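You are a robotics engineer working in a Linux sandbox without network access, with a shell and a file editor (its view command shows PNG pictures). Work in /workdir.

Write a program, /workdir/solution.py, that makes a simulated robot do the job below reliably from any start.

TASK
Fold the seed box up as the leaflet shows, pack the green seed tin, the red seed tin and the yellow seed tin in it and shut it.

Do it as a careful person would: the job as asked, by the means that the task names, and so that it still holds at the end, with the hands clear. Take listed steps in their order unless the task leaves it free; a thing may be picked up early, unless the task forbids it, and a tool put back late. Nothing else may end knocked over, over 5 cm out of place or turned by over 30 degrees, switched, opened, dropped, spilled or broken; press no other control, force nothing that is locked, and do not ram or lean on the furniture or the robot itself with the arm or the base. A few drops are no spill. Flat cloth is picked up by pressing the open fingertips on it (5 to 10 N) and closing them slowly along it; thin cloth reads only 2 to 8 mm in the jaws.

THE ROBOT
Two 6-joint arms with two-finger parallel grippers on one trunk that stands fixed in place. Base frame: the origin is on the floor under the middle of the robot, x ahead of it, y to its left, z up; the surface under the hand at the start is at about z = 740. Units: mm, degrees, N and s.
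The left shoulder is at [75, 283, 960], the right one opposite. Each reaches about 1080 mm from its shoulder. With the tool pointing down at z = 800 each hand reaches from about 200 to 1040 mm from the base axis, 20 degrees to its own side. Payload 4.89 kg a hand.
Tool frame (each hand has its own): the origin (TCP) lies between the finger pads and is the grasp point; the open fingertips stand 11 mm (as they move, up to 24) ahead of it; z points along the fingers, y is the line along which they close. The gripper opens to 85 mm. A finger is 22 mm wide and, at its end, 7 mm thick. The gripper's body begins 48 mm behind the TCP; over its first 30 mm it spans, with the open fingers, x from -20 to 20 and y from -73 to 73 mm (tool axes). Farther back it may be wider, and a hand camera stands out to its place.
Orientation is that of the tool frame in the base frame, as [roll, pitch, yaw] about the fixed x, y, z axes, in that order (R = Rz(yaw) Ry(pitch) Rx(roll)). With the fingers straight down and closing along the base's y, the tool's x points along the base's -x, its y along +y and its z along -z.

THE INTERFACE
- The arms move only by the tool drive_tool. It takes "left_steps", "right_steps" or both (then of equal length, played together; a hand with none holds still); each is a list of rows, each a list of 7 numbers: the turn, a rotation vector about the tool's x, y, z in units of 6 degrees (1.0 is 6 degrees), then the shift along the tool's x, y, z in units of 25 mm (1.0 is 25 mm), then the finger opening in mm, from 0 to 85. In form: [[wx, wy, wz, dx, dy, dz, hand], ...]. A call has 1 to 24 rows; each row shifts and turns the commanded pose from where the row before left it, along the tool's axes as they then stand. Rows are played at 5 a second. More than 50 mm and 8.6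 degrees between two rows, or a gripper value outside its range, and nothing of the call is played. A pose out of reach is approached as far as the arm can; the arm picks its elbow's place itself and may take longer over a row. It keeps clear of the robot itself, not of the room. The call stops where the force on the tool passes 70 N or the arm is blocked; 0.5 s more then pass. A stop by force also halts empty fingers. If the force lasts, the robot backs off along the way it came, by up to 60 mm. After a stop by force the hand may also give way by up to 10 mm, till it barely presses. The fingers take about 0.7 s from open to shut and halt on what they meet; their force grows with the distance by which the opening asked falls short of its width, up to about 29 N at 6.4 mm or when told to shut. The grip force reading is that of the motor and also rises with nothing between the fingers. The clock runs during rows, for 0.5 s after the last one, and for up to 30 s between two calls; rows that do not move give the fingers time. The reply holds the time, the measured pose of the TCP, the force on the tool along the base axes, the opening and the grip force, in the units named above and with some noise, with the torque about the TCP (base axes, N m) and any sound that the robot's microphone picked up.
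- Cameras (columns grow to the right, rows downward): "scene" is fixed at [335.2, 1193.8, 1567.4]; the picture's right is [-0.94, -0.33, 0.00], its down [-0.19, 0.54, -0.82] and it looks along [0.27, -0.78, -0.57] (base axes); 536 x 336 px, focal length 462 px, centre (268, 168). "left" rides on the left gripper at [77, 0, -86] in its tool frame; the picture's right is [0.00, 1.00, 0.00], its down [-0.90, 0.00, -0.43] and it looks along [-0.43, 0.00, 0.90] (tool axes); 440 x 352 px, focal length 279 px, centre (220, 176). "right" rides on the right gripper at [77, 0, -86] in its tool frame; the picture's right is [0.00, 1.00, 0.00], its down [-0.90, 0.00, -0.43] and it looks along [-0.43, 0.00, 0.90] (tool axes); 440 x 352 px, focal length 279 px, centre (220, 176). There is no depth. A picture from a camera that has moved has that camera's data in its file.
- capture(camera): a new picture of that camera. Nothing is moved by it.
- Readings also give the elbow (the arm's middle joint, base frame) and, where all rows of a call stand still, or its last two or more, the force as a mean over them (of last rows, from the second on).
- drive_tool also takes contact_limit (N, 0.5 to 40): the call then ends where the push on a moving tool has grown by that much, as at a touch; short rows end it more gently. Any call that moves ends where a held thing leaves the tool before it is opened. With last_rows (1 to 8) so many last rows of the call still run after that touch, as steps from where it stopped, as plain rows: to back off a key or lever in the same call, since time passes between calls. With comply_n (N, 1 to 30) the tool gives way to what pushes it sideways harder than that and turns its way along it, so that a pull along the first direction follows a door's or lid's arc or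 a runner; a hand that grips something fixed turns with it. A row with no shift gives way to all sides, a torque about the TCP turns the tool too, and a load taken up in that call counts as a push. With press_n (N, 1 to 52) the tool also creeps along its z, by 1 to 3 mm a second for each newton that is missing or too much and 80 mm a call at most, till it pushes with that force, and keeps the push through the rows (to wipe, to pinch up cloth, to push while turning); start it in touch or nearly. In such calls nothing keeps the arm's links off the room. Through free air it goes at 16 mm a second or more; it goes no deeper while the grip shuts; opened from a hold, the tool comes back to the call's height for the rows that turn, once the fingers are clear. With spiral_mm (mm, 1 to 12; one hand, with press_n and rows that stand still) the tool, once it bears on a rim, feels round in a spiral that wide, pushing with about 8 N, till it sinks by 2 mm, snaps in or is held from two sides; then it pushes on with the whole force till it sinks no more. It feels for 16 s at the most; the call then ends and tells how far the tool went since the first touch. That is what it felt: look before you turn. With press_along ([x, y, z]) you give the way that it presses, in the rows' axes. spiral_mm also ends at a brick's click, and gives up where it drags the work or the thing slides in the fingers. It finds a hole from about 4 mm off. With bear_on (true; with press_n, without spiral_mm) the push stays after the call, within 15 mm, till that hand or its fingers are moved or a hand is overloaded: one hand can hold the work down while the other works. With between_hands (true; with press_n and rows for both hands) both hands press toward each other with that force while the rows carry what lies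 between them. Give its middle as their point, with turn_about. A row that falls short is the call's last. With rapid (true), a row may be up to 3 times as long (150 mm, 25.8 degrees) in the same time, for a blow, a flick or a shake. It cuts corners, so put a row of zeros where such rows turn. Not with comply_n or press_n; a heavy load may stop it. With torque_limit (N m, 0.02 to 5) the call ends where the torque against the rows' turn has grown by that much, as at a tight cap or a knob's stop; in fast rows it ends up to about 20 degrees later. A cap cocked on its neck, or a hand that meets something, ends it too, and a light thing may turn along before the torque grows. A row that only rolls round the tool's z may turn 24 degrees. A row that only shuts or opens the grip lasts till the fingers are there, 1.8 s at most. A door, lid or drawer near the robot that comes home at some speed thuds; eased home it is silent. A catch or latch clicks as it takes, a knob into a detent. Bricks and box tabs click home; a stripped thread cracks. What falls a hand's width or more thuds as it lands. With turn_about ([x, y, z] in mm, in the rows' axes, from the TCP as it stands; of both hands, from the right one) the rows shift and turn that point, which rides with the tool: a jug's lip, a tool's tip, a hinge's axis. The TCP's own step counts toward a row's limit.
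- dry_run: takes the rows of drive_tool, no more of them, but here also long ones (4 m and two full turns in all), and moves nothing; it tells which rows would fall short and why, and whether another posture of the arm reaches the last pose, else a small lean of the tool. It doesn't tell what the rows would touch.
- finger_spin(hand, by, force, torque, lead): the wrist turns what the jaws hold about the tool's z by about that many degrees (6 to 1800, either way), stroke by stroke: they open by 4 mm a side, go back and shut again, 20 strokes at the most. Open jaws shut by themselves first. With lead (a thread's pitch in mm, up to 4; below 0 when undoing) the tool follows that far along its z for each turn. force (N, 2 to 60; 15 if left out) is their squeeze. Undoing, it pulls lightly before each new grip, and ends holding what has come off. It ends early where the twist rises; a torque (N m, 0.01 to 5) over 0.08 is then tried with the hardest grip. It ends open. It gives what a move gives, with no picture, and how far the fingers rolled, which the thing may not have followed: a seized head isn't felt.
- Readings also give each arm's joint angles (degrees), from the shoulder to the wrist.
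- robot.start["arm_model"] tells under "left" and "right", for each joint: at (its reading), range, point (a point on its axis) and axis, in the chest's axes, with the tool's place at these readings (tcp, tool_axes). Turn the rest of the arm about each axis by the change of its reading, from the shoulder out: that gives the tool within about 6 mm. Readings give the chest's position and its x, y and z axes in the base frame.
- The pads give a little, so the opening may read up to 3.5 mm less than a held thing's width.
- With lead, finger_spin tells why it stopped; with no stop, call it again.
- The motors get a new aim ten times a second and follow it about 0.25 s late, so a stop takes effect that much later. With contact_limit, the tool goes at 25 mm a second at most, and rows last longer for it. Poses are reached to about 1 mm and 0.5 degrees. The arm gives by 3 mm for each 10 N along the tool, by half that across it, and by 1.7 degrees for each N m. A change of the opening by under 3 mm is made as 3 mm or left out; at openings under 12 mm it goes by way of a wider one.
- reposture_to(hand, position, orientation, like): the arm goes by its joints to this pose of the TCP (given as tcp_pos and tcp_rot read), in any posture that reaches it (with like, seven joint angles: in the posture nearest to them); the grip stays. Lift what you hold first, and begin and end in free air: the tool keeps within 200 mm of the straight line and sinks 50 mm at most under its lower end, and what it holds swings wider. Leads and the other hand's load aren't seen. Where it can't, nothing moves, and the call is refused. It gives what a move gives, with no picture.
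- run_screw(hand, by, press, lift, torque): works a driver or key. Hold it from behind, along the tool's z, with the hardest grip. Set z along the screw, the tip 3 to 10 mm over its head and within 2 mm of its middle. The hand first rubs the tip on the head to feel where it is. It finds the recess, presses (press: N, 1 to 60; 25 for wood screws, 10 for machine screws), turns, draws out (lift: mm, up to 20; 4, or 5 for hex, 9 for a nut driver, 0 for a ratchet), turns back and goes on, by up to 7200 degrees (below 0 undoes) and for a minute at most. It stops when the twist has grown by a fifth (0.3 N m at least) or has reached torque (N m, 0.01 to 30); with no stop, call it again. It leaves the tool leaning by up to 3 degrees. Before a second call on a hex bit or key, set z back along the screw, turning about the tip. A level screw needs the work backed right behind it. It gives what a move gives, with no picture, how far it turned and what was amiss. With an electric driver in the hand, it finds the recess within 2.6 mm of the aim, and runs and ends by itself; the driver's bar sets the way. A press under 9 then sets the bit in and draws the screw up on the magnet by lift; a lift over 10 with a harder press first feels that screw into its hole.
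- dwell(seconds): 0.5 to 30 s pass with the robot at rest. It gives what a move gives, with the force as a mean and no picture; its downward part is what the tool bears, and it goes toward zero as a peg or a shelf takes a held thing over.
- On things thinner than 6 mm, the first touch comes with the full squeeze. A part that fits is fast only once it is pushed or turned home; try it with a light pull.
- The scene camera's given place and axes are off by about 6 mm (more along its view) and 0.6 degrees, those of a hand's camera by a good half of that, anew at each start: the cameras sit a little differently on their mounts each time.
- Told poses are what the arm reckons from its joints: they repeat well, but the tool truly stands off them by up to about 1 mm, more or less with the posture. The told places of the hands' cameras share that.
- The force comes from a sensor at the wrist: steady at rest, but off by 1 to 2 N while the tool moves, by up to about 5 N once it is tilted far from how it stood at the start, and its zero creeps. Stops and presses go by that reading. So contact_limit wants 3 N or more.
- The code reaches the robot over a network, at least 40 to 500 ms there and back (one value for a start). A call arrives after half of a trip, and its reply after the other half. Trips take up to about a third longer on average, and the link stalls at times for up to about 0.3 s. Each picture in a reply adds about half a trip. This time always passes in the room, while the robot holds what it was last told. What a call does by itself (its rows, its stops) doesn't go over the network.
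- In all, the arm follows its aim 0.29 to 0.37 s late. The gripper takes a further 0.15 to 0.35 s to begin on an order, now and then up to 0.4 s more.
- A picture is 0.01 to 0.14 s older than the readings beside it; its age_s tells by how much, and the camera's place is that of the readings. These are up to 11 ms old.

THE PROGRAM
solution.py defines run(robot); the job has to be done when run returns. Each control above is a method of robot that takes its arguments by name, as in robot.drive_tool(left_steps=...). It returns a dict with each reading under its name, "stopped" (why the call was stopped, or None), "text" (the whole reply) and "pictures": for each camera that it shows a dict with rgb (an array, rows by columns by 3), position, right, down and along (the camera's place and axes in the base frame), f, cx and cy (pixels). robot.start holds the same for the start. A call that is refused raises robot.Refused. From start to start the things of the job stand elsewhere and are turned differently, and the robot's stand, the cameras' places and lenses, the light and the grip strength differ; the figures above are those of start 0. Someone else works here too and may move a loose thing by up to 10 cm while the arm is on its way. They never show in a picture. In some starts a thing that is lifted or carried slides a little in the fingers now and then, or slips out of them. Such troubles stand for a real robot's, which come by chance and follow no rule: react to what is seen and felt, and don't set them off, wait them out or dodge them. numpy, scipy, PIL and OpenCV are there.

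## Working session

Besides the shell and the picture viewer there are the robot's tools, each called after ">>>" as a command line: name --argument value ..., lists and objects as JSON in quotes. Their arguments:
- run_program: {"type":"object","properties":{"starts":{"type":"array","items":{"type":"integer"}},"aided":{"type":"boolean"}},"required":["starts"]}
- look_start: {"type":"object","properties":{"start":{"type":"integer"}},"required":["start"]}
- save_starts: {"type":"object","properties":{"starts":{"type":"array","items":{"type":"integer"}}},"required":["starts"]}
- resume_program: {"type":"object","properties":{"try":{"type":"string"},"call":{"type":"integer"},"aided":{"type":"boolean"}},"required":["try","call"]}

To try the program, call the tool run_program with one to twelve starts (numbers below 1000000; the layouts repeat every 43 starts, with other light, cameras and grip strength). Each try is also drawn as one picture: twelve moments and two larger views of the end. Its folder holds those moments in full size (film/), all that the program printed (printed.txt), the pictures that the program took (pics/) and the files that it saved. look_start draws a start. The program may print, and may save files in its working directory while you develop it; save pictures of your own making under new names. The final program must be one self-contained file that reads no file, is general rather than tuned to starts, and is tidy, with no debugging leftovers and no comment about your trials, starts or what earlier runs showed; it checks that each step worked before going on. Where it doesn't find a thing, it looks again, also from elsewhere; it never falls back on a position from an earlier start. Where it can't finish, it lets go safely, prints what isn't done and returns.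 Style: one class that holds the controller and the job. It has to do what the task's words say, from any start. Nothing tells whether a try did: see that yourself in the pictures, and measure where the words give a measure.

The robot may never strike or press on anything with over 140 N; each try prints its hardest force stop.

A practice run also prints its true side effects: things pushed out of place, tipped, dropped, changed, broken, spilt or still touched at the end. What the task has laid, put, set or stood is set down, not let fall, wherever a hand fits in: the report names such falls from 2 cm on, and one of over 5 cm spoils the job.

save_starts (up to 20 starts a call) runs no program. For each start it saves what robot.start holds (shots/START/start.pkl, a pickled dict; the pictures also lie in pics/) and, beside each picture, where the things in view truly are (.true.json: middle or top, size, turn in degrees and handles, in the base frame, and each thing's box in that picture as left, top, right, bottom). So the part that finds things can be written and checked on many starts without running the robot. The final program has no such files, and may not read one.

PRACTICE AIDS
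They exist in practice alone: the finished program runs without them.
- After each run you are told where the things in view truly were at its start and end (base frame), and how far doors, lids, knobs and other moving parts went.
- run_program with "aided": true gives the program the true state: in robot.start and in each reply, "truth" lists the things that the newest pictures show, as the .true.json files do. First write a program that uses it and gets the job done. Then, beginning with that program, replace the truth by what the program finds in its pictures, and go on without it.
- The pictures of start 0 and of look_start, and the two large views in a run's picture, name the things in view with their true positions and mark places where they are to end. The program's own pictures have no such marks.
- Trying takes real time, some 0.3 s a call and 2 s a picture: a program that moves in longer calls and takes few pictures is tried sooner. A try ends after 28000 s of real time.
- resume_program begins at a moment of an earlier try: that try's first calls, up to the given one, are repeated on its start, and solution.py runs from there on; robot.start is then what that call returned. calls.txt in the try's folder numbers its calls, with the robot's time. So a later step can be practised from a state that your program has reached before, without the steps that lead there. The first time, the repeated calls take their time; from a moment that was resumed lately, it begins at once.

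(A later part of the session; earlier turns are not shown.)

```bash
cd /workdir; wc -l src/*.py; cat src/a_head.py; cat src/d_job.py
```

```text
  101 src/a_head.py
  224 src/b_ctrl.py
  269 src/c_vision.py
  702 src/d_job.py
 1296 total
"""Folds the seed box, packs the three seed tins into it and shuts it.

Box frame: origin under the middle of the box's floor, u away from the robot, v toward the lid,
z up from the bench. Units are mm, degrees, N and s.
"""
import re
from contextlib import suppress
from types import SimpleNamespace

import cv2
import numpy as np
from scipy.optimize import least_squares
from scipy.spatial.transform import Rotation


def vec(*values):
    return np.array(values, float)


def unit(v):
    return np.asarray(v, float) / np.linalg.norm(v)


def sin(angle):
    return np.sin(np.radians(angle))


def cos(angle):
    return np.cos(np.radians(angle))


def wrap(angle, period=360):
    return (angle + period / 2) % period - period / 2


def about(axis, angle):
    return Rotation.from_rotvec(np.radians(angle) * np.asarray(axis, float)).as_matrix()


def heading(angle):
    """Direction in the box's v-z plane, counted from v toward z."""
    return vec(0, cos(angle), sin(angle))


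U, V, Z = np.eye(3)


def down(lean=0, yaw=0, tilt=0):
    """Tool pointing down, turned by yaw, its wrist leant toward -v by lean and toward -u by tilt."""
    return about(U, lean) @ about(V, -tilt) @ about(Z, yaw) @ np.diag([-1.0, 1.0, -1.0])


def other(hand):
    return "left" if hand == "right" else "right"


def mirrored(half):
    return half + [(-u, v) for u, v in reversed(half)]


def blank_panels():
    """Name: (parent, a point of its crease, direction away from the crease, outline when flat)."""
    panels = {
        "floor": (None, (0, 0), (0, 0), mirrored([(96.5, -91.6), (96.5, 91.4)])),
        "front wall": ("floor", (0, -91.6), (0, -1), mirrored([(97, -91.6), (97, -142.5)])),
        "wall top": ("front wall", (0, -142.5), (0, -1), mirrored([(95, -142.5), (95, -149.5)])),
        "inner wall": ("wall top", (0, -149.5), (0, -1), mirrored(
            [(95, -149.5), (92.3, -200.2), (72, -200.2), (70, -203.2), (37, -203.2), (35, -200.2)])),
        "back wall": ("floor", (0, 91.4), (0, 1), mirrored([(97, 91.4), (97, 142.4)])),
        "lid": ("back wall", (0, 142.4), (0, 1), mirrored([(93.5, 142.4), (93.5, 315.6)])),
        "flap": ("lid", (0, 315.6), (0, 1), mirrored([(88.5, 315.6), (76.3, 359.6)])),
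    }
    side = [(96.5, -88.3), (149, -88.3), (149, 88.3), (96.5, 88.3)]
    ear = [(99.5, 88.3), (147.2, 88.3), (147.2, 127.6), (136.5, 149.3), (99.5, 149.5)]
    wing = [(92, 146), (108.9, 154.8), (122.1, 170.5), (136, 195.2), (136, 293.6), (92, 311)]
    for flank, su in FLANKS.items():
        panels[f"{flank} side"] = ("floor", (su * 96.5, 0), (su, 0), [(su * u, v) for u, v in side])
        panels[f"{flank} wing"] = ("lid", (su * 92, 230), (su, 0), [(su * u, v) for u, v in wing])
        for end, sv in (("front", -1), ("back", 1)):
            panels[f"{flank} {end} ear"] = (
                f"{flank} side", (su * 122, sv * 88.3), (0, sv), [(su * u, sv * v) for u, v in ear])
    return panels


HANDS = ("left", "right")
FLANKS = {"near": -1, "far": 1}
PANELS = blank_panels()
CARD = 3.0
CARD_WARMTH = 0.26
EDGE_BLEED = 0.5
TIN = vec(84, 54, 19)
COLOURS = ("green", "red", "yellow")
SLOTS = {"green": (0, 48, 0), "red": (38, -27, 90), "yellow": (-38, -27, 90)}
LOCKED = {"front wall": 90, "wall top": 82, "inner wall": 98, "near side": 89.5, "far side": 89.5,
          "near front ear": 90, "far front ear": 90}
FRONT_CREASE = vec(0, -91.6, CARD / 2)
BACK_CREASE = vec(0, 91.4, CARD / 2)
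SETBACK = 112
# Ways to hold the box down: the hand, its spot (u, v), lean and force, and the v that the other hand looks from.
HOLDS = {"sides": ("right", (0, -25), 30, 42, 110), "front": ("left", (0, 40), -25, 35, -130),
         "lid": ("right", (0, 185), 30, 42, 320), "back": ("right", (30, 30), 33, 30, 260)}

    def note_tins(self, view):
        """Updates the tins that this picture shows in full, or shows for the first time."""
        for colour in COLOURS:
            tin = self.find_tin(view, colour)
            if tin and (tin.whole or colour not in self.tins):
                self.tins[colour] = tin

    @property
    def locked(self):
        """Whether the inner wall holds the front wall and the sides upright."""
        return all(self.folds[name] == angle for name, angle in LOCKED.items())

    def locate(self, views, turns=range(-32, 33, 4), reach=130, unsure=()):
        """Updates the box's pose and its loose folds from pictures; tells whether they showed it well enough."""
        hinges = {name: 12 if name in unsure else 4 for name, angle in self.folds.items()
                  if (abs(angle) > 8 or name in unsure) and not (self.locked and name in LOCKED)}
        fits = [self.fit_box(views, start, hinges) for start in (self.box, self.search_box(views, turns, reach))]
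        scores = [sum(self.agreement(view, fit.box, fit.folds) for view in views) for fit in fits]
        moved = np.linalg.norm((fits[1].box - self.box) * (1, 1, 2)) > 10
        fit = fits[1] if scores[1] > scores[0] + 300 and (moved or not fits[0].good) else fits[0]
        if fit.good:
            self.box, self.folds = fit.box, fit.folds
        return fit.good

    def lookout(self, v, height=225, u=-40):
        return self.pose((u, v, height), down(), 85)

    def look(self, hand, v, options=({},)):
        """Finds the box anew, folded as in the likeliest of the options, if need be from other viewpoints."""
        outward = 1 if hand == "left" else -1
        for further, height, u in ((0, 225, -40), (20, 300, -70), (60, 260, 10)):
            self.travel(hand, self.lookout(v + outward * further, height, u))
            view = self.snap(hand)
            self.note_tins(view)
            option = self.likeliest(view, options)
            self.folds.update(option)
            if self.locate([view], unsure=option):
                return view
        raise self.Failed("the box can't be made out")

    def look_on(self, options=({},)):
        """Looks with the hand that isn't holding the box."""
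        holder, *_, v = HOLDS[self.hold]
        return self.look(other(holder), v, options)

    def measure(self, hinge, expected):
        """Reads a hinge's angle from the box's outline; where that doesn't tell, it is taken as expected."""
        angles = sorted(range(-45 * ("ear" in hinge), 121, 15), key=lambda angle: abs(angle - expected))
        self.look_on([{hinge: angle} for angle in [expected] + angles])
        return self.folds[hinge]

    # ---------------------------------------------------------------- setting the work out

    def survey(self):
        """Finds the bench, the blank and the tins from above, and picks the place to work at."""
        for x, y, z in ((540, 250, 1100), (620, 330, 1120), (500, 170, 1060)):
            self.drive({hand: [(vec(x, side * y, z), down(), 85)] * 2 for hand, side in zip(HANDS, (1, -1))})
            views = [self.snap(hand) for hand in HANDS]
            if not self.find_bench(views):
                continue
            self.box = vec(self.bench_front + 190, 150, 0)
            self.box = self.search_box(views, range(-180, 180, 4), 300)
            fit = self.fit_box(views, self.search_box(views[:1], range(-4, 5, 2), 20), mounts=HANDS, reaches=(16, 8, 4, 3))
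            if fit.good:
                self.box, self.mounts = fit.box, fit.mounts
            for view in views:
                self.note_tins(view)
            if fit.good and self.find_bench(views) and len(self.tins) == len(COLOURS):
                break
        else:
            raise self.Failed("the bench, the blank or a tin was not found")
        x = self.bench_front + SETBACK
        y = next(y for y in range(260, -200, -5) if self.spare_reach(
            "right", self.base_pose(vec(x, y + 48, self.bench + 70), down())) > 24)
        self.station = vec(x, y, 0)

    def drag_box(self):
        """Drags the box toward the work place under a fingertip, which slips; the right camera watches."""
        watch = vec(self.station[0] - 30, min(self.box[1], self.station[1]) - 230, self.bench + 280)
        self.travel("right", self.base_pose(watch, down(18), 85))
        self.travel("left", self.pose((0, 40, 62), down()))
        if not self.land("left", self.pose((0, 40, CARD + 5), down()), 12, leeway=5 + TIN[2] * len(self.packed)):
            return
        leeway = (85, 85) if self.folds["near side"] < 15 else (50, 30)
        for _ in range(6):
            if not self.locate([self.snap("right")], range(-16, 17, 4)):
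                return
            way = (self.station - self.box)[:2]
            if (abs(way) < (3, 6)).all() or (abs(self.fingertip("left")[:2] - (0, 40)) > leeway).any():
                return
            way[1] *= way[0] > -40
            stroke = 1.3 * way * min(1, 1.3 * min(leeway) / np.linalg.norm(way))
            stroke[0] = max(stroke[0], self.bench_front + 25 - self.measured("left")[0][0])
            self.press("left", [self.shifted("left", vec(*stroke, 0))] * 2, 12, -Z, step=12)
            self.box = self.box + 0.6 * vec(*stroke, 0)

    def turn_box(self):
        """Pushes one end of the blank away from the robot, so that it swings round its other half."""
        angle = -np.clip(self.box[2], -16, 30)
        spot, pivot = (vec(-132, 255, 0), vec(0, -60, 0)) if angle < 0 else (vec(-92.5, -180, 0), vec(0, 180, 0))
        self.travel("right", self.base_pose(vec(self.station[0], -280, self.bench + 230), down(), 85))
        self.travel("left", self.pose(spot + vec(-14, 0, 12), down(), touch=(-11, 0)))
        if self.go("left", self.pose(spot - 12 * U, down(), touch=(-11, 0)), step=4, contact_limit=6):
            turns = [about(Z, a) for a in np.linspace(0, angle, 6)]
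            self.go("left", *(self.pose(pivot + t @ (spot - pivot), t @ down(), touch=(-11, 0)) for t in turns), step=8)
            self.box = vec(*self.world(pivot - turns[-1] @ pivot)[:2], self.box[2] + angle)
            self.go("left", self.shifted("left", -8 * U))

    def bring_box(self, slack):
        """Brings the box to the work place, square to the bench as long as its ends lie flat."""
        for _ in range(10):
            off = abs(self.box - self.station) / (6, 12, 2)
            askew = off[2] > slack and self.folds["front wall"] < 15
            if off[:2].max() <= slack and not askew:
                return
            self.clear_tins()
            if askew and off[:2].max() < 4:
                self.turn_box()
            else:
                self.drag_box()
            self.look("left", 110)
        raise self.Failed("the box could not be brought within reach of both hands")

    def feel_height(self, hand):
        """Presses on the blank to learn by how much the hand's told height is off."""
        self.travel(hand, self.pose((0, 0, 30), down()))
        if self.land(hand, self.pose((0, 0, CARD + 5), down()), 12):
            self.height_errors[hand] += np.clip(self.fingertip(hand)[2] - CARD / 2, -2.5, 2.5)

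    def calibrate(self):
        """Finds how each camera sits on its mount, from four views of the flat blank."""
        tours = {"left": [((0, 10, 130), down(-15, 70)), ((0, 300, 175), down(yaw=-90)), ((-40, 100, 240), down())],
                 "right": [((-20, 20, 130), down(20, -70)), ((-50, 30, 230), down()), ((0, -110, 175), down(yaw=90))]}
        self.bring_box(2.5)
        views = []
        for hand in reversed(HANDS):
            self.travel(other(hand), self.lookout(340 if hand == "right" else -170))
            views.append(self.snap(other(hand)))
            self.feel_height(hand)
            for point, turn in tours[hand]:
                self.travel(hand, self.pose(point, turn, 85))
                views.append(self.snap(hand))
        alone = [self.fit_box([view], self.search_box([view], [0], 24), reaches=(12, 8, 6)) for view in views]
        fit = self.fit_box(views, self.box, mounts=HANDS, reaches=(16, 8, 4, 3), traces=[t for f in alone for t in f.traces])
        if fit.share < 0.85:
            self.look("left", 110)
            return False
        self.box, self.mounts = fit.box, fit.mounts
        return True

    def set_out(self):
        self.repeat("the cameras' views of the blank don't agree", self.calibrate)
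        self.bring_box(1)

    # ---------------------------------------------------------------- sliding tins

    @staticmethod
    def gap(one, two):
        """Clear distance between rectangles (middle, turn, half sizes); the first may have many middles."""
        gaps = []
        for angle in (one[1], one[1] + 90, two[1], two[1] + 90):
            extent = sum(r[2][0] * abs(cos(angle - r[1])) + r[2][1] * abs(sin(angle - r[1])) for r in (one, two))
            gaps.append(abs((one[0] - two[0]) @ vec(cos(angle), sin(angle))) - extent)
        return np.max(gaps, axis=0)

    def wall_gap(self, rectangle):
        """Clear distance between a rectangle inside the box and its walls."""
        middles, turn, half = rectangle
        spots = (middles - self.box[:2]) @ about(Z, self.box[2])[:2, :2]
        room = vec(95, 86.5) - abs(about(Z, turn - self.box[2])[:2, :2]) @ half
        return (room - abs(spots - (0, 3))).min(axis=-1)

    @staticmethod
    def patch(box, v, half):
        return box[:2] + v * vec(-sin(box[2]), cos(box[2])), box[2], half

    def footprint(self, box):
        if self.locked:
            return self.patch(box, 130, (100, 225))
        return self.patch(box, 77, (148, 280))

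    def work_area(self):
        """What has to be free of tins: the blank's way to the work place and the fingers' room there."""
        way = [self.footprint(self.box + share * (self.station - self.box)) for share in (0.25, 0.5, 0.75, 1)]
        if self.locked:
            return way
        return way + [self.patch(self.station, -220, (25, 25)), self.patch(self.station, -45, (185, 95))]

    def in_box(self, tin):
        return self.locked and self.wall_gap((tin.at, 0, vec(0, 0))) > 0

    def box_gap(self, tin, spots, half):
        """Clear distance from the box's walls of a rectangle, turned like the tin and on its side of them."""
        rectangle = (spots, tin.turn, vec(*half))
        return self.wall_gap(rectangle) if self.in_box(tin) else self.gap(rectangle, self.footprint(self.box))

    def neighbours(self, tin):
        return [(t.at, t.turn, TIN[:2] / 2) for t in self.tins.values() if t.colour != tin.colour]

    def graspable(self, tin, spots):
        """Whether the tin, lying at these spots, is in reach and leaves room for the open fingers."""
        fingers, hand = ((12, 41), (12, 44)) if self.in_box(tin) else ((15, 52), (40, 70))
        near = np.linalg.norm(spots - self.shoulders["right"][:2], axis=-1) < 895
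        near &= spots[..., 0] < self.bench_front + 290
        for thing in self.neighbours(tin):
            near &= self.gap((spots, tin.turn, fingers), thing) > 0
        return near & (self.box_gap(tin, spots, hand) > 0)

    def free_spot(self, tin, keep_off, to_grasp):
< truncated lines 317-525 >
... ("front", self.fold_front_ear)):
            for flank in FLANKS:
                self.repeat(f"the {flank} {end} ear doesn't stay folded", action, flank)

    def raise_front_wall(self):
        """Kinks the front end up by the friction on its edge, then wedges a finger under it and creases the wall."""
        def wedge(angle, radius=88):
            return self.pose(FRONT_CREASE + radius * heading(180 - angle), down(20, 90), touch=(-11, 0))

        self.pin("front")
        self.clear_tins()
        inward = about(Z, self.box[2]) @ V
        if self.catch_edge("right", vec(0, -199.3, 0), -V, down(yaw=90), (-11, 0), 15):
            rise = np.cumsum([0.5, 0.7, 1, 1, 1.5, 1.5] + [2] * 4 + [3] * 4 + [4] * 6 + [0] * 4)
            self.press("right", [self.shifted("right", z * Z + z ** 2 / 95 * inward) for z in rise], 15, inward)
            self.go("right", wedge(15, 130), step=10)
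            self.anchor("right")
        self.go("right", wedge(4, 125), wedge(5, 102), *(wedge(a) for a in (12, 30, 50, 70, 85, 100, 100)), step=6)
        self.go("right", *(wedge(a) for a in (75, 50, 25)), wedge(22, 125), step=15)
        self.look_on([{"front wall": wall, "wall top": 2, "inner wall": inner}
                      for wall, inner in ((43, 18), (43, 2), (22, 10), (0, 20), (0, 0))])
        return self.folds["front wall"] > 33

    def roll_inner_wall(self):
        """Pushes the front wall up, creases its top, rolls the inner wall down and pinches it into its slots."""
        def astride(z, opening, front=-94.5, lean=0):
            span = max(opening, 12)
            return self.pose((0, front, z), down(lean), opening, (0, -span / 2), span)

        self.pin("front")
        self.travel("right", astride(20, 18, -215, 55), height=130)
        self.go("right", *(astride(z, 18, v, 55) for v, z in (
            (-165, 22), (-149, 34), (-135, 42), (-119, 46), (-105, 47), (-96, 45))), step=8)
        self.go("right", *[astride(19, 18, -96.5, 55)] * 10, step=4)
        self.go("right", *(astride(z, w, lean=lean) for z, w, lean in (
            (29, 23, 40), (34, 28, 25), (34, 32, 10), (26, 34, 0), (5, 34, 0), (5, 34, 0))), step=4)
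        for front in (-96, -101):
            self.go("right", *(astride(5, w, front) for w in (27, 27, 19, 19, 0, 0, 0)))
            if self.opening("right") < 13:
                break
        self.go("right", *[astride(5, 0)] * 3)
        locked = 7 < self.opening("right") < 13
        self.go("right", *[self.pose((0, -86, 12), down(), 40)] * 3, self.pose((0, -86, 95), down(), 40))
        sprung = {"front wall": 50, "wall top": 30, "inner wall": 30}
        self.look_on([LOCKED, sprung] if locked else [sprung, LOCKED])
        return self.locked

    def seat_tabs(self):
        self.pin("front")
        self.travel("right", self.pose((0, -87.5, 70), down()))
        seated = self.land("right", self.pose((0, -87.5, 61), down()), 28) and self.fingertip("right")[2] < 56
        self.release("right")
        return seated

    def fold_front(self):
        self.repeat("the front wall doesn't rise", self.raise_front_wall)
        self.repeat("the inner wall doesn't lock", self.roll_inner_wall)
        self.repeat("the tabs don't go home", self.seat_tabs)

    def fold_wing(self, flank):
        """Folds a wing flat onto the lid and holds it there, after which it stands about square."""
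        name = f"{flank} wing"
        self.pin("lid")
        arc = self.swing("left", name, 240, 40, 32, 165, down(-20))
        if arc:
            self.bear_down("left", 9, rows=5)
            self.back_off("left", arc, 165, 90)
            self.folds[name] = 94
        return self.measure(name, self.folds[name]) > 80

    def fold_flap(self):
        """Creases the flap only to square: its spring against the inner wall is what keeps the lid shut."""
        self.pin("lid")
        arc = self.swing("left", "flap", 0, 42.4, 32, 96, down(yaw=-90))
        if arc:
            self.back_off("left", arc, 96, 40)
            self.folds["flap"] = 47
        return self.measure("flap", self.folds["flap"]) > 30

    def fold_lid_flaps(self):
        for flank in FLANKS:
            self.repeat(f"the {flank} wing doesn't stay folded", self.fold_wing, flank)
        self.repeat("the flap doesn't stay creased", self.fold_flap)

    def lift_lid(self):
        """Takes the lid by its near wing and swings it up with the back wall, then lets it sink back."""
        def swung(angle, opening=0):
            turn = about(U, angle)
            return self.pose(BACK_CREASE + turn @ (vec(-91.5, 235, 12) - BACK_CREASE), turn @ down(-40, -90), opening)

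        self.pin("back")
        self.travel("left", swung(0, 40))
        self.go("left", *[swung(0)] * 3)
        raised = 1.5 < self.opening("left") < 6
        if raised:
            self.go("left", *(swung(a) for a in np.linspace(6, 90, 15)))
            self.call("dwell", seconds=3)
            raised = self.opening("left") > 1.5
            self.go("left", *(swung(a) for a in np.linspace(83, 42, 7)))
        self.go("left", *[self.shifted("left", 0, 40)] * 3)
        self.go("left", self.shifted("left", -80 * self.aims["left"][1][:, 2]))
        self.folds["back wall"] = 35 * raised
        return self.measure("back wall", 35 * raised) > 22

    def fold_back_wall(self):
        self.repeat("the back wall doesn't rise", self.lift_lid)
        self.travel("left", self.pose((0, 370, 270), down(-30)))

    # ---------------------------------------------------------------- packing

    def tin_pose(self, spot, turn, height, opening):
        return self.base_pose(vec(*spot, self.bench + height), down(yaw=wrap(turn - 45, 180) + 45), opening, span=TIN[1])

    def lies_packed(self, tin):
        """Whether the tin lies on the floor, beside the other tins and out of the way of the wings and flap."""
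        outline = (tin.at, tin.turn, TIN[:2] / 2)
        return self.wall_gap(outline) > 5 and all(self.gap(outline, thing) > -5 for thing in self.neighbours(tin))

    def take_tin(self, colour):
        """Looks at a tin from just above it and grips it across its width. Tells whether it is held."""
        tin = self.look_at_tin(colour, self.tin_pose(self.tins[colour].at, self.tins[colour].turn, 90, 85))
        if tin is None or not self.graspable(tin, tin.at):
            return False
        opening, floor, above = (66, CARD, 62) if self.in_box(tin) else (78, 0, 30)
        if tin.whole:
            self.go("right", self.tin_pose(tin.at, tin.turn, above, opening))
            if self.go("right", self.tin_pose(tin.at, tin.turn, floor + 5, opening), step=8, contact_limit=6):
                self.go("right", *[self.shifted("right", 0, 0)] * 3)
                if abs(self.opening("right") - TIN[1]) < 5:
                    return True
            self.go("right", *[self.shifted("right", 0, opening)] * 3)
        self.unsettled.add(colour)
        return False

    def set_down(self, floor):
        """Lowers the held tin onto a floor of that height. Tells whether it got there."""
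        drop = self.fingertip("right")[2] - floor - 3
        self.go("right", self.shifted("right", -drop * Z), step=5, carrying=True, contact_limit=6)
        return self.fingertip("right")[2] < floor + 20

    def holds_tin(self):
        return self.aims["right"][2] == 0 and self.opening("right") > TIN[1] - 10

    def carry_tin(self, colour):
        """Carries the held tin low over the bench, lifts it over the wall and sets it down in its place."""
        tin, (u, v, turn) = self.tins[colour], SLOTS[colour]
        slot, turn = self.world((u, v, 0))[:2], self.box[2] + turn
        line = np.linspace(tin.at, slot, 40)
        clear = np.cumprod(self.box_gap(tin, line, (55, 70)) > 0).sum()
        way = [self.tin_pose(spot, tin.turn, z, 0) for spot, z in (
            (tin.at, 34), (line[max(0, clear - 1)], 34), (line[max(0, clear - 1)], 70))]
        arrived = self.go("right", *way, self.tin_pose(slot, turn, 70, 0), carrying=True) and self.set_down(CARD)
        if not arrived and self.holds_tin():
            self.go("right", self.tin_pose(slot, turn, 70, 0), *reversed(way), carrying=True)
            self.set_down(0)
        tin.at, tin.turn = self.measured("right")[0][:2], turn if arrived else tin.turn
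        if not self.holds_tin():
            self.unsettled.add(colour)
        elif arrived:
            self.packed.add(colour)
        self.go("right", *[self.shifted("right", 0, 63)] * 3)
        self.go("right", self.shifted("right", (85 - self.fingertip("right")[2]) * Z))

    def pack_next(self):
        """Does the next thing that the packing needs. Tells whether all tins then lie in the box."""
        colour = min(set(COLOURS) - self.packed, key=COLOURS.index)
        tin = self.tins[colour]
        self.bring_box(3)
        if colour in self.unsettled or not self.graspable(tin, tin.at):
            self.slide_tin(colour, to_grasp=True)
        elif self.take_tin(colour):
            self.carry_tin(colour)
            view = self.look("right", -50)
            seen = [self.find_tin(view, colour) for colour in self.packed]
            self.packed = {tin.colour for tin in seen if tin and self.lies_packed(tin)}
        return len(self.packed) == len(COLOURS)

    def pack(self):
        self.look("right", -50)
        self.repeat("not all tins lie in the box", self.pack_next, tries=30)

    # ---------------------------------------------------------------- shutting

    @staticmethod
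    def on_lid(wall, lid, radius):
        """A point on the lid's outer face, radius from its crease, given the back wall's and lid's angles."""
        return BACK_CREASE + 51 * heading(wall) + radius * heading(wall + lid) + 1.5 * heading(wall + lid - 90)

    def on_flap(self, lid, flap):
        return self.on_lid(90, lid, 173.2) - 1.5 * heading(lid) + 25 * heading(90 + lid + flap) + 1.5 * heading(lid + flap)

    def span_lid(self, lid, play=0):
        """The open left hand with one finger on the lid and the other behind the back wall."""
        spot = self.on_lid(90, lid, 72)
        lean = -np.degrees(np.arccos(min(0.97, (92.9 + play - spot[1]) / 79)))
        return self.pose(spot, down(lean), 79, (0, -39.5))

    def lower_lid(self):
        """The left hand pushes the lid up and over from behind while the right holds the front wall."""
        self.travel("right", self.pose((0, -87.5, 75), down(42), touch=(0, -6.5)))
        if not self.land("right", self.pose((0, -87.5, 57), down(42), touch=(0, -6.5)), 20):
            return False
        behind = [self.pose(self.on_lid(*spot), down(-55), touch=(0, -7)) for spot in (
            (18, 0, 190), (20, 0, 79), (35, 0, 79), (50, 0, 79), (65, 0, 79), (80, 3, 79), (90, 8, 79), (91, 30, 79))]
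        self.travel("left", self.pose((0, 370, 190), down(-35)))
        self.go("left", *behind[:2])
        self.go("left", *behind[2:], step=12)
        self.go("left", *(self.pose(self.on_lid(91, 30, 79), down(-55), w, (0, -7 - w / 2))
                          for w in (15, 30, 45, 60, 79, 79)))
        self.go("left", *(self.span_lid(*spot) for spot in ((40, 4), (46, 3), (52, 2), (58, 2))), step=5)
        self.release("right")
        self.go("right", self.pose((0, -115, 80), down(42), touch=(0, 6.5)), self.pushing((0, -150, 100)))
        self.anchor("right")
        self.go("left", *(self.span_lid(lid, 0.5) for lid in (64, 70, 73)), step=5)
        return True

    def pushing(self, point):
        return self.pose(point, down(33), touch=(0, 6.5))

    def tuck_flap(self):
        """The right fingertip bends the flap past square and leads it down behind the front wall."""
        self.go("right", *(self.pushing(self.on_flap(70, flap)) for flap in (30, 45, 60, 75)), step=8)
        self.go("right", *(self.pushing(self.on_flap(70, flap) + 5 * V) for flap in (90, 100, 108)), step=4)
        bent = ((72, 107), (75, 106), (78, 104))
        self.drive({"left": [self.span_lid(lid + 3) for lid, _ in bent],
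                    "right": [self.pushing(self.on_flap(*angles) + 5 * V) for angles in bent]}, step=4)
        self.drive({"left": [self.span_lid(lid) for lid in (83, 85, 87)],
                    "right": [self.pushing((0, v, 63.5)) for v in (-76, -77, -78)]}, step=2)
        self.go("right", self.pushing((0, -84, 64)), self.pushing((0, -115, 80)))
        self.go("left", *(self.span_lid(lid) for lid in (89, 92)), step=2)

    def look_at_lid(self):
        """Tells whether the lid lies shut."""
        states = [{"back wall": wall, "lid": lid, "flap": flap} for wall, lid, flap in (
            (89, 91, 88), (87, 82, 90), (76, 57, 55), (62, 40, 52), (50, 20, 48), (35, 0, 48))]
        self.look("right", -90, sorted(states, key=lambda state: abs(state["lid"] - self.folds["lid"])))
        return self.folds["lid"] > 86

    def shut_lid(self):
        self.bring_box(3)
        if self.lower_lid():
            self.tuck_flap()
            self.travel("right", self.pose((0, -62, 85), down(33), touch=(0, -6.5)))
            self.go("right", self.pose((0, -62, 51), down(33), touch=(0, -6.5)), step=4, contact_limit=12)
            back = about(Z, self.box[2]) @ V
            self.go("left", *[self.shifted("left", 4 * back + Z, 85)] * 3, self.shifted("left", 30 * back + 90 * Z, 85))
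            self.travel("left", self.pose((0, 370, 270), down(-30)))
            self.folds["lid"] = 91
        self.travel("right", self.pose((0, -170, 110), down(20)))
        return self.look_at_lid()

    def shut(self):
        self.repeat("the lid doesn't stay shut", self.shut_lid)

    # ---------------------------------------------------------------- the job

    def let_go(self):
        """Sets down a tin that is held and takes both hands off the work."""
        if self.holds_tin():
            self.set_down(0)
        for hand in HANDS:
            self.release(hand)
            self.go(hand, *[self.shifted(hand, 0, min(85, self.opening(hand) + 10))] * 3)
            self.go(hand, self.shifted(hand, -70 * self.aims[hand][1][:, 2]))

    def run(self):
        steps = [("finding the things", self.survey), ("setting the blank out", self.set_out),
                 ("folding the sides", self.fold_sides), ("folding the ears", self.fold_ears),
                 ("folding the front wall", self.fold_front), ("folding the lid's wings and flap", self.fold_lid_flaps),
                 ("raising the back wall", self.fold_back_wall), ("packing the tins", self.pack),
                 ("shutting the lid", self.shut)]
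        for index, (_, step) in enumerate(steps):
            try:
                step()
            except (self.Failed, self.robot.Refused) as error:
                print(f"Stopped: {error}. Not done: {', '.join(name for name, _ in steps[index:])}.")
                with suppress(self.Failed, self.robot.Refused):
                    self.let_go()
                return
        print("The box is folded, packed and shut.")


def run(robot):
    SeedBoxJob(robot).run()
```

```bash
cd /workdir; cat src/b_ctrl.py
```

```text
class SeedBoxJob:
    """Controller for both arms, the vision that finds box and tins, and the job's steps."""

    class Failed(Exception):
        """A step could not be completed."""

    class Blocked(Failed):
        """A move was stopped by force or fell short."""

    def __init__(self, robot):
        self.robot = robot
        self.now = robot.start
        chest = np.array(robot.start["chest position"], float)
        self.shoulders = {h: chest + robot.start["arm_model"][h]["point"][0] for h in HANDS}
        self.height_errors = dict.fromkeys(HANDS, 0.0)
        self.aims = {h: (*self.measured(h), 85.0) for h in HANDS}
        self.pressing = {}
        self.hold = None
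        self.mounts = {h: np.zeros(6) for h in HANDS}
        self.bench_colour = {}
        self.bench = 740.0
        self.bench_front = self.bench_end = None
        self.box = self.station = None
        self.folds = dict.fromkeys(PANELS, 0.0)
        self.tins = {}
        self.unsettled = set()
        self.packed = set()

    # ---------------------------------------------------------------- readings and arm geometry

    def call(self, control, **arguments):
        reply = getattr(self.robot, control)(**arguments)
        self.now = {**self.now, **reply}
        return reply

    def measured(self, hand):
        turn = Rotation.from_euler("xyz", self.now[f"{hand}_tcp_rot"], degrees=True).as_matrix()
        return self.now[f"{hand}_tcp_pos"] - self.height_errors[hand] * Z, turn

    def opening(self, hand):
        return self.now[f"{hand}_grip_width"]

    @staticmethod
    def finger_spread(opening):
        return 37 - (85.4 - opening) / 2

    def tip_length(self, opening):
        """How far the fingertips stand ahead of the TCP; their links swing them forward as they shut."""
        return np.sqrt(57.5 ** 2 - self.finger_spread(opening) ** 2) - 32.6

    def arm_joints(self, hand, tcp, turn):
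        """The arm's joints from the wrist inward, and how much further it could stretch."""
        side = 1 if hand == "left" else -1
        shoulder = self.shoulders[hand]
        wrist = tcp - 242 * turn[:, 2]
        dx, dy = (wrist - shoulder)[:2]
        azimuth = np.arctan2(dy, dx) + side * np.arcsin(min(1, 134 / np.hypot(dx, dy)))
        ahead, across = vec(np.cos(azimuth), np.sin(azimuth), 0), vec(-np.sin(azimuth), np.cos(azimuth), 0)
        knuckle = wrist - 100 * unit(np.cross(turn[:, 2], across))
        out, up = (knuckle - shoulder) @ ahead, knuckle[2] - shoulder[2]
        stretch = np.hypot(out, up)
        pitch = np.arctan2(up, out) + np.arccos(min(1, (425 ** 2 + stretch ** 2 - 392 ** 2) / (850 * stretch)))
        elbow = shoulder + 425 * (np.cos(pitch) * ahead + np.sin(pitch) * Z)
        return [wrist, knuckle, knuckle + side * 127 * across, elbow], 817 - stretch

    def spare_reach(self, hand, pose):
        return self.arm_joints(hand, *pose[:2])[1]

    def robot_balls(self, hand, with_arm):
        """Balls (x, y, z, radius) that cover a gripper and, if asked, its arm."""
        def rod(start, end, radius):
            count = int(np.linalg.norm(end - start) / (0.7 * radius)) + 2
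            return [np.append(point, radius) for point in np.linspace(start, end, count)]

        opening = self.opening(hand)
        tip, spread, swing = self.tip_length(opening), self.finger_spread(opening), 46 * (85 - opening) / 85
        balls = []
        for s in (1, -1):
            inner, outer = vec(0, s * (13.2 + spread), tip - 44.5), vec(0, s * (31.2 + spread), tip - 51)
            crank = vec(0, s * (30.6 + 31.7 * cos(swing - 7)), -83 + 31.7 * sin(swing - 7))
            for x in (-7 * U, 7 * U):
                pad = x + vec(0, s * (opening / 2 + 4), tip)
                balls += rod(pad - 4 * Z, pad - 37 * Z, 5) + rod(inner + x, outer + x, 8)
                balls += rod(outer + x, crank + x, 8) + rod(inner + 2 * x, vec(0, s * 13.2, -77) + 2 * x, 7)
            balls += rod(vec(0, s * (opening / 2 + 7), tip - 11), inner, 7)
        if with_arm:
            balls += rod(-95 * Z, -200 * Z, 42) + [vec(-38, 0, -96, 26), vec(83, 0, -98, 25), vec(55, 0, -115, 15)]
        tcp, turn = self.measured(hand)
        balls = [np.append(turn @ ball[:3] + tcp, ball[3]) for ball in balls]
        if with_arm:
            joints = [tcp - 200 * turn[:, 2]] + self.arm_joints(hand, tcp, turn)[0]
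            for start, end in zip(joints, joints[1:]):
                balls += rod(start, end, 52)
        return np.array(balls)

    # ---------------------------------------------------------------- moving

    def world(self, point):
        return vec(*self.box[:2], self.bench) + about(Z, self.box[2]) @ np.asarray(point, float)

    def local(self, point):
        return about(Z, -self.box[2]) @ (point - self.world((0, 0, 0)))

    def base_pose(self, point, turn, opening=0, touch=(0, 0), span=None):
        """Tool pose that puts the spot touch (tool x, y) of the fingertips, opened to span, on a point."""
        tip = vec(*touch, self.tip_length(opening if span is None else span))
        return point - turn @ tip, turn, opening

    def pose(self, point, turn, opening=0, touch=(0, 0), span=None):
        """Like base_pose, with point and turn given in the box frame."""
        return self.base_pose(self.world(point), about(Z, self.box[2]) @ turn, opening, touch, span)

    def fingertip(self, hand, touch=(0, 0)):
        tcp, turn = self.measured(hand)
        return self.local(tcp + turn @ vec(*touch, self.tip_length(self.opening(hand))))

    def shifted(self, hand, shift, opening=None):
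        tcp, turn, aimed = self.aims[hand]
        return tcp + shift, turn, aimed if opening is None else opening

    def anchor(self, hand):
        """Takes the measured pose for the commanded one, as holds in free air and after a stop."""
        self.aims[hand] = (*self.measured(hand), self.aims[hand][2])

    def interpolate(self, paths, step):
        """Splits the hands' paths into equally many poses, each within one row of the one before."""
        previous, poses = dict(self.aims), {hand: [] for hand in paths}
        for goals in zip(*paths.values()):
            turns = [Rotation.from_matrix(previous[h][1].T @ g[1]).as_rotvec(True) for h, g in zip(paths, goals)]
            count = int(np.ceil(max(1, *(np.linalg.norm(t) / 8 for t in turns), *(
                np.linalg.norm(g[0] - previous[h][0]) / step for h, g in zip(paths, goals))) - 1e-6))
            for hand, goal, turn in zip(paths, goals, turns):
                tcp, start, _ = previous[hand]
                poses[hand] += [(tcp + (goal[0] - tcp) * k / count, start @ about(turn, k / count), goal[2])
                                for k in range(1, count + 1)]
                previous[hand] = goal
        return poses

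    def rows(self, hand, poses):
        rows = []
        for tcp, turn, opening in poses:
            from_tcp, from_turn, _ = self.aims[hand]
            rows.append([*(Rotation.from_matrix(from_turn.T @ turn).as_rotvec(True) / 6).tolist(),
                         *(from_turn.T @ (tcp - from_tcp) / 25).tolist(), float(opening)])
            self.aims[hand] = (tcp, turn, opening)
        return rows

    def drive(self, paths, step=40, carrying=False, **options):
        """Plays the hands' paths together. Tells whether they ran out, not ended by a touch or a slip."""
        poses = self.interpolate(paths, step)
        while any(poses.values()):
            steps = {f"{hand}_steps": self.rows(hand, path[:24]) for hand, path in poses.items()}
            reply = self.call("drive_tool", **steps, **options)
            stop = reply["stopped"] or ""
            if not stop and "as far as the arm can" not in reply["text"]:
                poses = {hand: path[24:] for hand, path in poses.items()}
                continue
            row = re.search(r"stopped in row (\d+)", reply["text"])
            done = int(row.group(1)) if row else 1
            for hand, path in poses.items():
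                self.aims[hand] = (*self.measured(hand), path[min(done, len(path)) - 1][2])
            if "left the tool" in stop and not carrying:
                poses = self.interpolate({hand: path[done - 1:] for hand, path in poses.items()}, step)
            elif "left the tool" in stop or (stop and "contact_limit" in options):
                return False
            else:
                if stop:
                    self.pressing.clear()
                    for hand in HANDS:
                        self.anchor(hand)
                raise self.Blocked(stop or "a pose was out of reach")
        return True

    def go(self, hand, *path, **options):
        return self.drive({hand: path}, **options)

    def travel(self, hand, goal, height=85):
        """Up to a safe height, across and down to a pose in free air."""
        def raised(pose):
            tip = pose[0] + pose[1][:, 2] * self.tip_length(pose[2])
            return pose[0] + Z * max(0, self.bench + height - tip[2]), *pose[1:]

        if hand == "left" and self.folds["back wall"] > 15:
            height = 270
        self.release(hand)
        path = []
        for pose in (raised(self.aims[hand]), raised(goal), goal):
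            last = path[-1] if path else self.aims[hand]
            if np.linalg.norm(pose[0] - last[0]) > 1 or abs(pose[1] - last[1]).max() > 0.01 or pose[2] != last[2]:
                path.append(pose)
        if path:
            self.go(hand, *path, goal)
            self.anchor(hand)

    def press(self, hand, path, force, direction, **options):
        """Follows a path while pushing along a direction of the base frame with that force."""
        along = self.aims[hand][1].T @ direction
        self.go(hand, *path, press_n=force, press_along=along.tolist(), **options)
        load = max(0, -direction @ self.now[f"{hand}_contact_force"])
        give = load * (0.28 + 0.25 * abs(direction[2]))
        creep = (self.measured(hand)[0] - self.aims[hand][0]) @ direction + give
        self.aims[hand] = self.shifted(hand, direction * creep)
        return load

    def downward(self, hand):
        """The way to press so that the arm, which gives outward as it gives upward, pushes straight down."""
        outward = unit((self.aims[hand][0] - self.shoulders[hand]) * (1, 1, 0))
        return -unit(Z + 0.2 * outward)

    def bear_down(self, hand, force, rows=6):
        """Presses down from just above a surface, and keeps pressing until the hand is released."""
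        direction = self.downward(hand)
        load = self.press(hand, [self.shifted(hand, 2 * direction)] * rows, force, direction, bear_on=True)
        self.pressing[hand] = direction * (0.6 * force + 8)
        return load > 0.6 * force

    def release(self, hand):
        if hand in self.pressing:
            back = -self.pressing.pop(hand)
            self.go(hand, self.shifted(hand, back), self.shifted(hand, back + 6 * Z), step=8)
            self.anchor(hand)
```

```bash
cd /workdir; sed -n 212,428p src/d_job.py
```

```text
        if self.in_box(tin):
            spots = self.box[:2] + np.mgrid[-60:61:4, -60:61:4].reshape(2, -1).T
        else:
            spots = np.mgrid[self.bench_front + 55:self.bench_front + 450:12, self.bench_end + 55:150:12].reshape(2, -1).T
            spots = spots[(spots[:, 0] < self.bench_front + 270) | (spots <= tin.at + 1).all(axis=1)]
        way = tin.at + (spots - tin.at) * np.linspace(0, 1, 12)[:, None, None]
        cost = np.linalg.norm(spots - tin.at, axis=1) + (1000 if to_grasp else 40) * ~self.graspable(tin, spots)
        passed = [self.gap((way, tin.turn, TIN[:2] / 2), thing) for thing in self.neighbours(tin)]
        for gaps in passed + [self.box_gap(tin, way, TIN[:2] / 2)]:
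            cost += 30 * (np.minimum(gaps[0], 10) - gaps.min(axis=0)).clip(0) + 6 * (30 - gaps[-1]).clip(0)
        for thing in keep_off:
            cost += 60 * (22 - self.gap((spots, tin.turn, TIN[:2] / 2), thing)).clip(0)
        return spots[cost.argmin()], cost.min()

    def reach_over(self, spot, height):
        """The shut right hand over a spot, tilted to reach far and to stay clear of what stands behind."""
        dx, dy = spot - self.shoulders["right"][:2]
        far = max((np.hypot(dx, dy) - 800) / 4.5, (spot[0] - self.bench_front - 200) / 5)
        turn = about(Z, min(25, np.degrees(np.arctan2(dy, dx)))) @ down(tilt=np.clip(far, 0, 45))
        return self.base_pose(vec(*spot, self.bench + TIN[2]) - turn[:, 2] * height, turn)

    def search_tin(self, colour):
        """Looks over the bench for a tin that is not where it was."""
        for x, y in ((70, self.box[1] - 90), (60, -180), (130, -60), (30, -300), (160, -260)):
            self.travel("right", self.base_pose(vec(self.bench_front + x, y, self.bench + 290), down(tilt=10), 85))
            tin = self.find_tin(self.snap("right"), colour)
            if tin:
                self.tins[colour] = tin
                return
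        raise self.Failed(f"the {colour} tin was not found")

    def look_at_tin(self, colour, viewpoint):
        """Looks at a tin from close by. Returns it if it lies about where it was thought to."""
        known = self.tins[colour]
        self.travel("right", (*viewpoint[:2], 85))
        view = self.snap("right")
        self.note_tins(view)
        tin = self.find_tin(view, colour)
        if tin is None:
            self.search_tin(colour)
            return None
        self.tins[colour] = tin
        return tin if np.linalg.norm(tin.at - known.at) < (40 if tin.whole else 12) else None

    def slide_tin(self, colour, keep_off=(), to_grasp=False):
        """Slides a tin under a fingertip to a better spot, which also lays it flat if it leans on something."""
        tin = self.look_at_tin(colour, self.reach_over(self.tins[colour].at, 90))
        if tin is None:
            return
        spot = self.free_spot(tin, keep_off, to_grasp)[0]
        self.travel("right", self.reach_over(tin.at, 60 if colour in self.unsettled else 30), height=0)
        if self.land("right", self.reach_over(tin.at, 5), 8, leeway=60):
            self.press("right", [self.shifted("right", vec(*(spot - tin.at), 0))] * 3, 8, -Z, step=12)
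            tin.at = spot
            if self.fingertip("right")[2] < TIN[2] + 2 * CARD:
                self.unsettled.discard(colour)
        self.look_at_tin(colour, self.reach_over(tin.at, 90))

    def clear_tins(self):
        """Slides away the tins that lie in the work area, the one with the easiest way first."""
        for _ in range(9):
            area = self.work_area()
            in_way = [t for t in self.tins.values() if not self.in_box(t)
                      and min(self.gap((t.at, t.turn, TIN[:2] / 2), a) for a in area) < 5]
            if not in_way:
                return
            self.slide_tin(min(in_way, key=lambda t: self.free_spot(t, area, False)[1]).colour, area)
        raise self.Failed("a tin stays in the way")

    # ---------------------------------------------------------------- holding the box

    def land(self, hand, above, force, leeway=5):
        """Lowers a hand gently to a pose just above a surface and bears down. Tells whether it was there."""
        if not self.go(hand, above, step=8, contact_limit=6):
            if self.measured(hand)[0][2] > above[0][2] + leeway:
                return False
        return self.bear_down(hand, force) and self.measured(hand)[0][2] > above[0][2] - 14

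    def pin(self, hold):
        """Pins the box down with one hand, unless it is held so already; the other sees where it then lies."""
        hand, spot, lean, force, look_from = HOLDS[hold]
        if self.hold == hold and hand in self.pressing:
            return
        self.hold = hold
        for _ in range(4):
            self.bring_box(3)
            self.travel(other(hand), self.lookout(look_from))
            self.travel(hand, self.pose((*spot, 60), down(lean)))
            before = self.box
            landed = self.land(hand, self.pose((*spot, CARD + 5), down(lean)), force)
            self.look_on()
            if landed and np.linalg.norm(self.box[:2] - before[:2]) < 12:
                return
            self.travel(hand, self.pose((*spot, 90), down(lean)))
        raise self.Failed("the box could not be held down")

    def repeat(self, what, action, *arguments, tries=4):
        """Runs an action, which tells whether it worked, until it does."""
        for _ in range(tries):
            try:
                if action(*arguments):
                    return
            except self.Blocked:
                self.let_go()
        raise self.Failed(what)

    # ---------------------------------------------------------------- folding

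    def catch_edge(self, hand, edge, outward, turn, touch, force):
        """Sets a fingertip down beside a flat panel and pushes on its edge. Tells whether it met it."""
        self.travel(hand, self.pose(edge + 10 * outward + 10 * Z, turn, touch=touch))
        self.go(hand, self.pose(edge + 8 * outward - Z, turn, touch=touch), step=6)
        inward = about(Z, self.box[2]) @ -outward
        for push in (6, force):
            load = self.press(hand, [self.aims[hand]] * 6, push, inward)
        if load > 0.5 * force and abs((self.fingertip(hand, touch) - edge) @ outward) < 12:
            return True
        self.go(hand, self.shifted(hand, -15 * inward), self.shifted(hand, 20 * Z - 15 * inward))
        return False

    def swing(self, hand, name, along, length, radius, peak, turn):
        """Lifts a panel by the friction on its edge and swings it about its crease to the peak angle.

        Returns the poses on that arc by angle, or None if the edge was missed."""
        _, crease, outward, _ = PANELS[name]
        outward = vec(*outward, 0)
        pivot = vec(*crease, 0) * abs(outward) + along * abs(np.cross(outward, Z))
        touch = (-11 * np.sign(turn[:, 0] @ outward), -5 * np.sign(np.round(turn[2, 1], 1)))

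        def arc(angle, beyond=0):
            face = outward * (radius * cos(angle) + 1.5 * sin(angle)) + Z * (radius * sin(angle) - 1.5 * cos(angle))
            return self.pose(pivot + 1.5 * Z + face + beyond * outward, turn, touch=touch)

        if self.folds[name] < 15:
            if not self.catch_edge(hand, pivot + length * outward, outward, turn, touch, 20):
                return None
            out = about(Z, self.box[2]) @ outward
            rise = [self.shifted(hand, length * (out * (cos(a) - 1) + Z * sin(a))) for a in np.linspace(3, 39, 13)]
            self.press(hand, rise, 20, -out * cos(12) - Z * sin(12))
        else:
            self.travel(hand, arc(8, 25))
            self.go(hand, *(arc(a) for a in (8, 25, 40)), step=8)
        self.go(hand, *(arc(a) for a in np.linspace(58, peak, int(peak / 13))))
        for _ in range(2):
            self.go(hand, self.shifted(hand, arc(peak)[0] - self.measured(hand)[0]))
        return arc

    def back_off(self, hand, arc, peak, rest):
        self.release(hand)
        self.go(hand, *(arc(a) for a in np.linspace(peak, rest - 15, 5)[1:]), arc(rest - 15, 15))

    def fold_side(self, flank):
        """Folds a side far over, which bends its ears back, and holds it there so that it stays square."""
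        name = f"{flank} side"
        self.pin("sides")
        arc = self.swing("left", name, 25, 51, 38, 150, down(-20))
        if arc:
            self.bear_down("left", 20, rows=24)
            self.call("dwell", seconds=3)
            self.back_off("left", arc, 150, 88)
            self.folds.update({name: 92, f"{flank} front ear": -40, f"{flank} back ear": -40})
        return self.measure(name, self.folds[name]) > 78

    def fold_sides(self):
        for flank in FLANKS:
            self.repeat(f"the {flank} side doesn't stay up", self.fold_side, flank)

    def sweep_ear(self, hand, su, sv):
        """Sweeps an ear inward so far that it springs back to about square. Tells whether the way was free."""
        def arc(angle, height=20):
            return self.pose((su * (96.5 - 42 * sin(angle)), sv * (88.3 + 42 * cos(angle)), height), turn)

        turn = down(-20 * sv, tilt=10 * (su > 0 > sv))
        self.travel(hand, arc(-112, 70))
        if not self.go(hand, arc(-112), step=8, contact_limit=8):
            return False
        return self.go(hand, *(arc(a) for a in (*np.linspace(-95, 144, 14), *[144] * 5, 116, 88, 60)))

    def fold_back_ear(self, flank):
        """Sweeps a back ear inward and pinches it flat on its side, so that it stays clear of the back wall."""
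        su, name, turn = FLANKS[flank], f"{flank} back ear", down(-20, -90)

        def sweep(angle, opening=0):
            point = vec(su * (98 - 40 * sin(angle)), 88.3 + 40 * cos(angle), 10)
            return self.pose(point + su * U * (opening / 2 + 3) * (opening > 0), turn, opening)

        def astride(opening, outer):
            return self.pose((su * (outer - opening / 2), 55, 10), turn, opening)

        self.pin("sides")
        if not self.sweep_ear("left", su, 1):
            self.look_on()
            return False
        self.travel("left", sweep(35))
        self.go("left", *(sweep(60, w) for w in (0, 20, 35, 50, 65, 65)), *(sweep(a, 65) for a in np.linspace(70, 135, 7)))
        self.go("left", *(astride(w, 101) for w in (40, 30, 20, 12)), *[astride(0, 94)] * 14)
        pinched = 7 < self.opening("left") < 14
        self.go("left", *(astride(w, 104) for w in (25, 40, 40)), self.pose((su * 84, 75, 70), turn, 40))
        return self.measure(name, 98 if pinched else 80) > 88

    def fold_front_ear(self, flank):
        self.pin("front")
        self.clear_tins()
        swept = self.sweep_ear("right", FLANKS[flank], -1)
        return self.measure(f"{flank} front ear", 85 if swept else -40) > 60

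    def fold_ears(self):
        for end, action in (("back", self.fold_back_ear), ("front", self.fold_front_ear)):
            for flank in FLANKS:
                self.repeat(f"the {flank} {end} ear doesn't stay folded", action, flank)

    def raise_front_wall(self):
        """Kinks the front end up by the friction on its edge, then wedges a finger under it and creases the wall."""
        def wedge(angle, radius=88):
            return self.pose(FRONT_CREASE + radius * heading(180 - angle), down(20, 90), touch=(-11, 0))

        self.pin("front")
```

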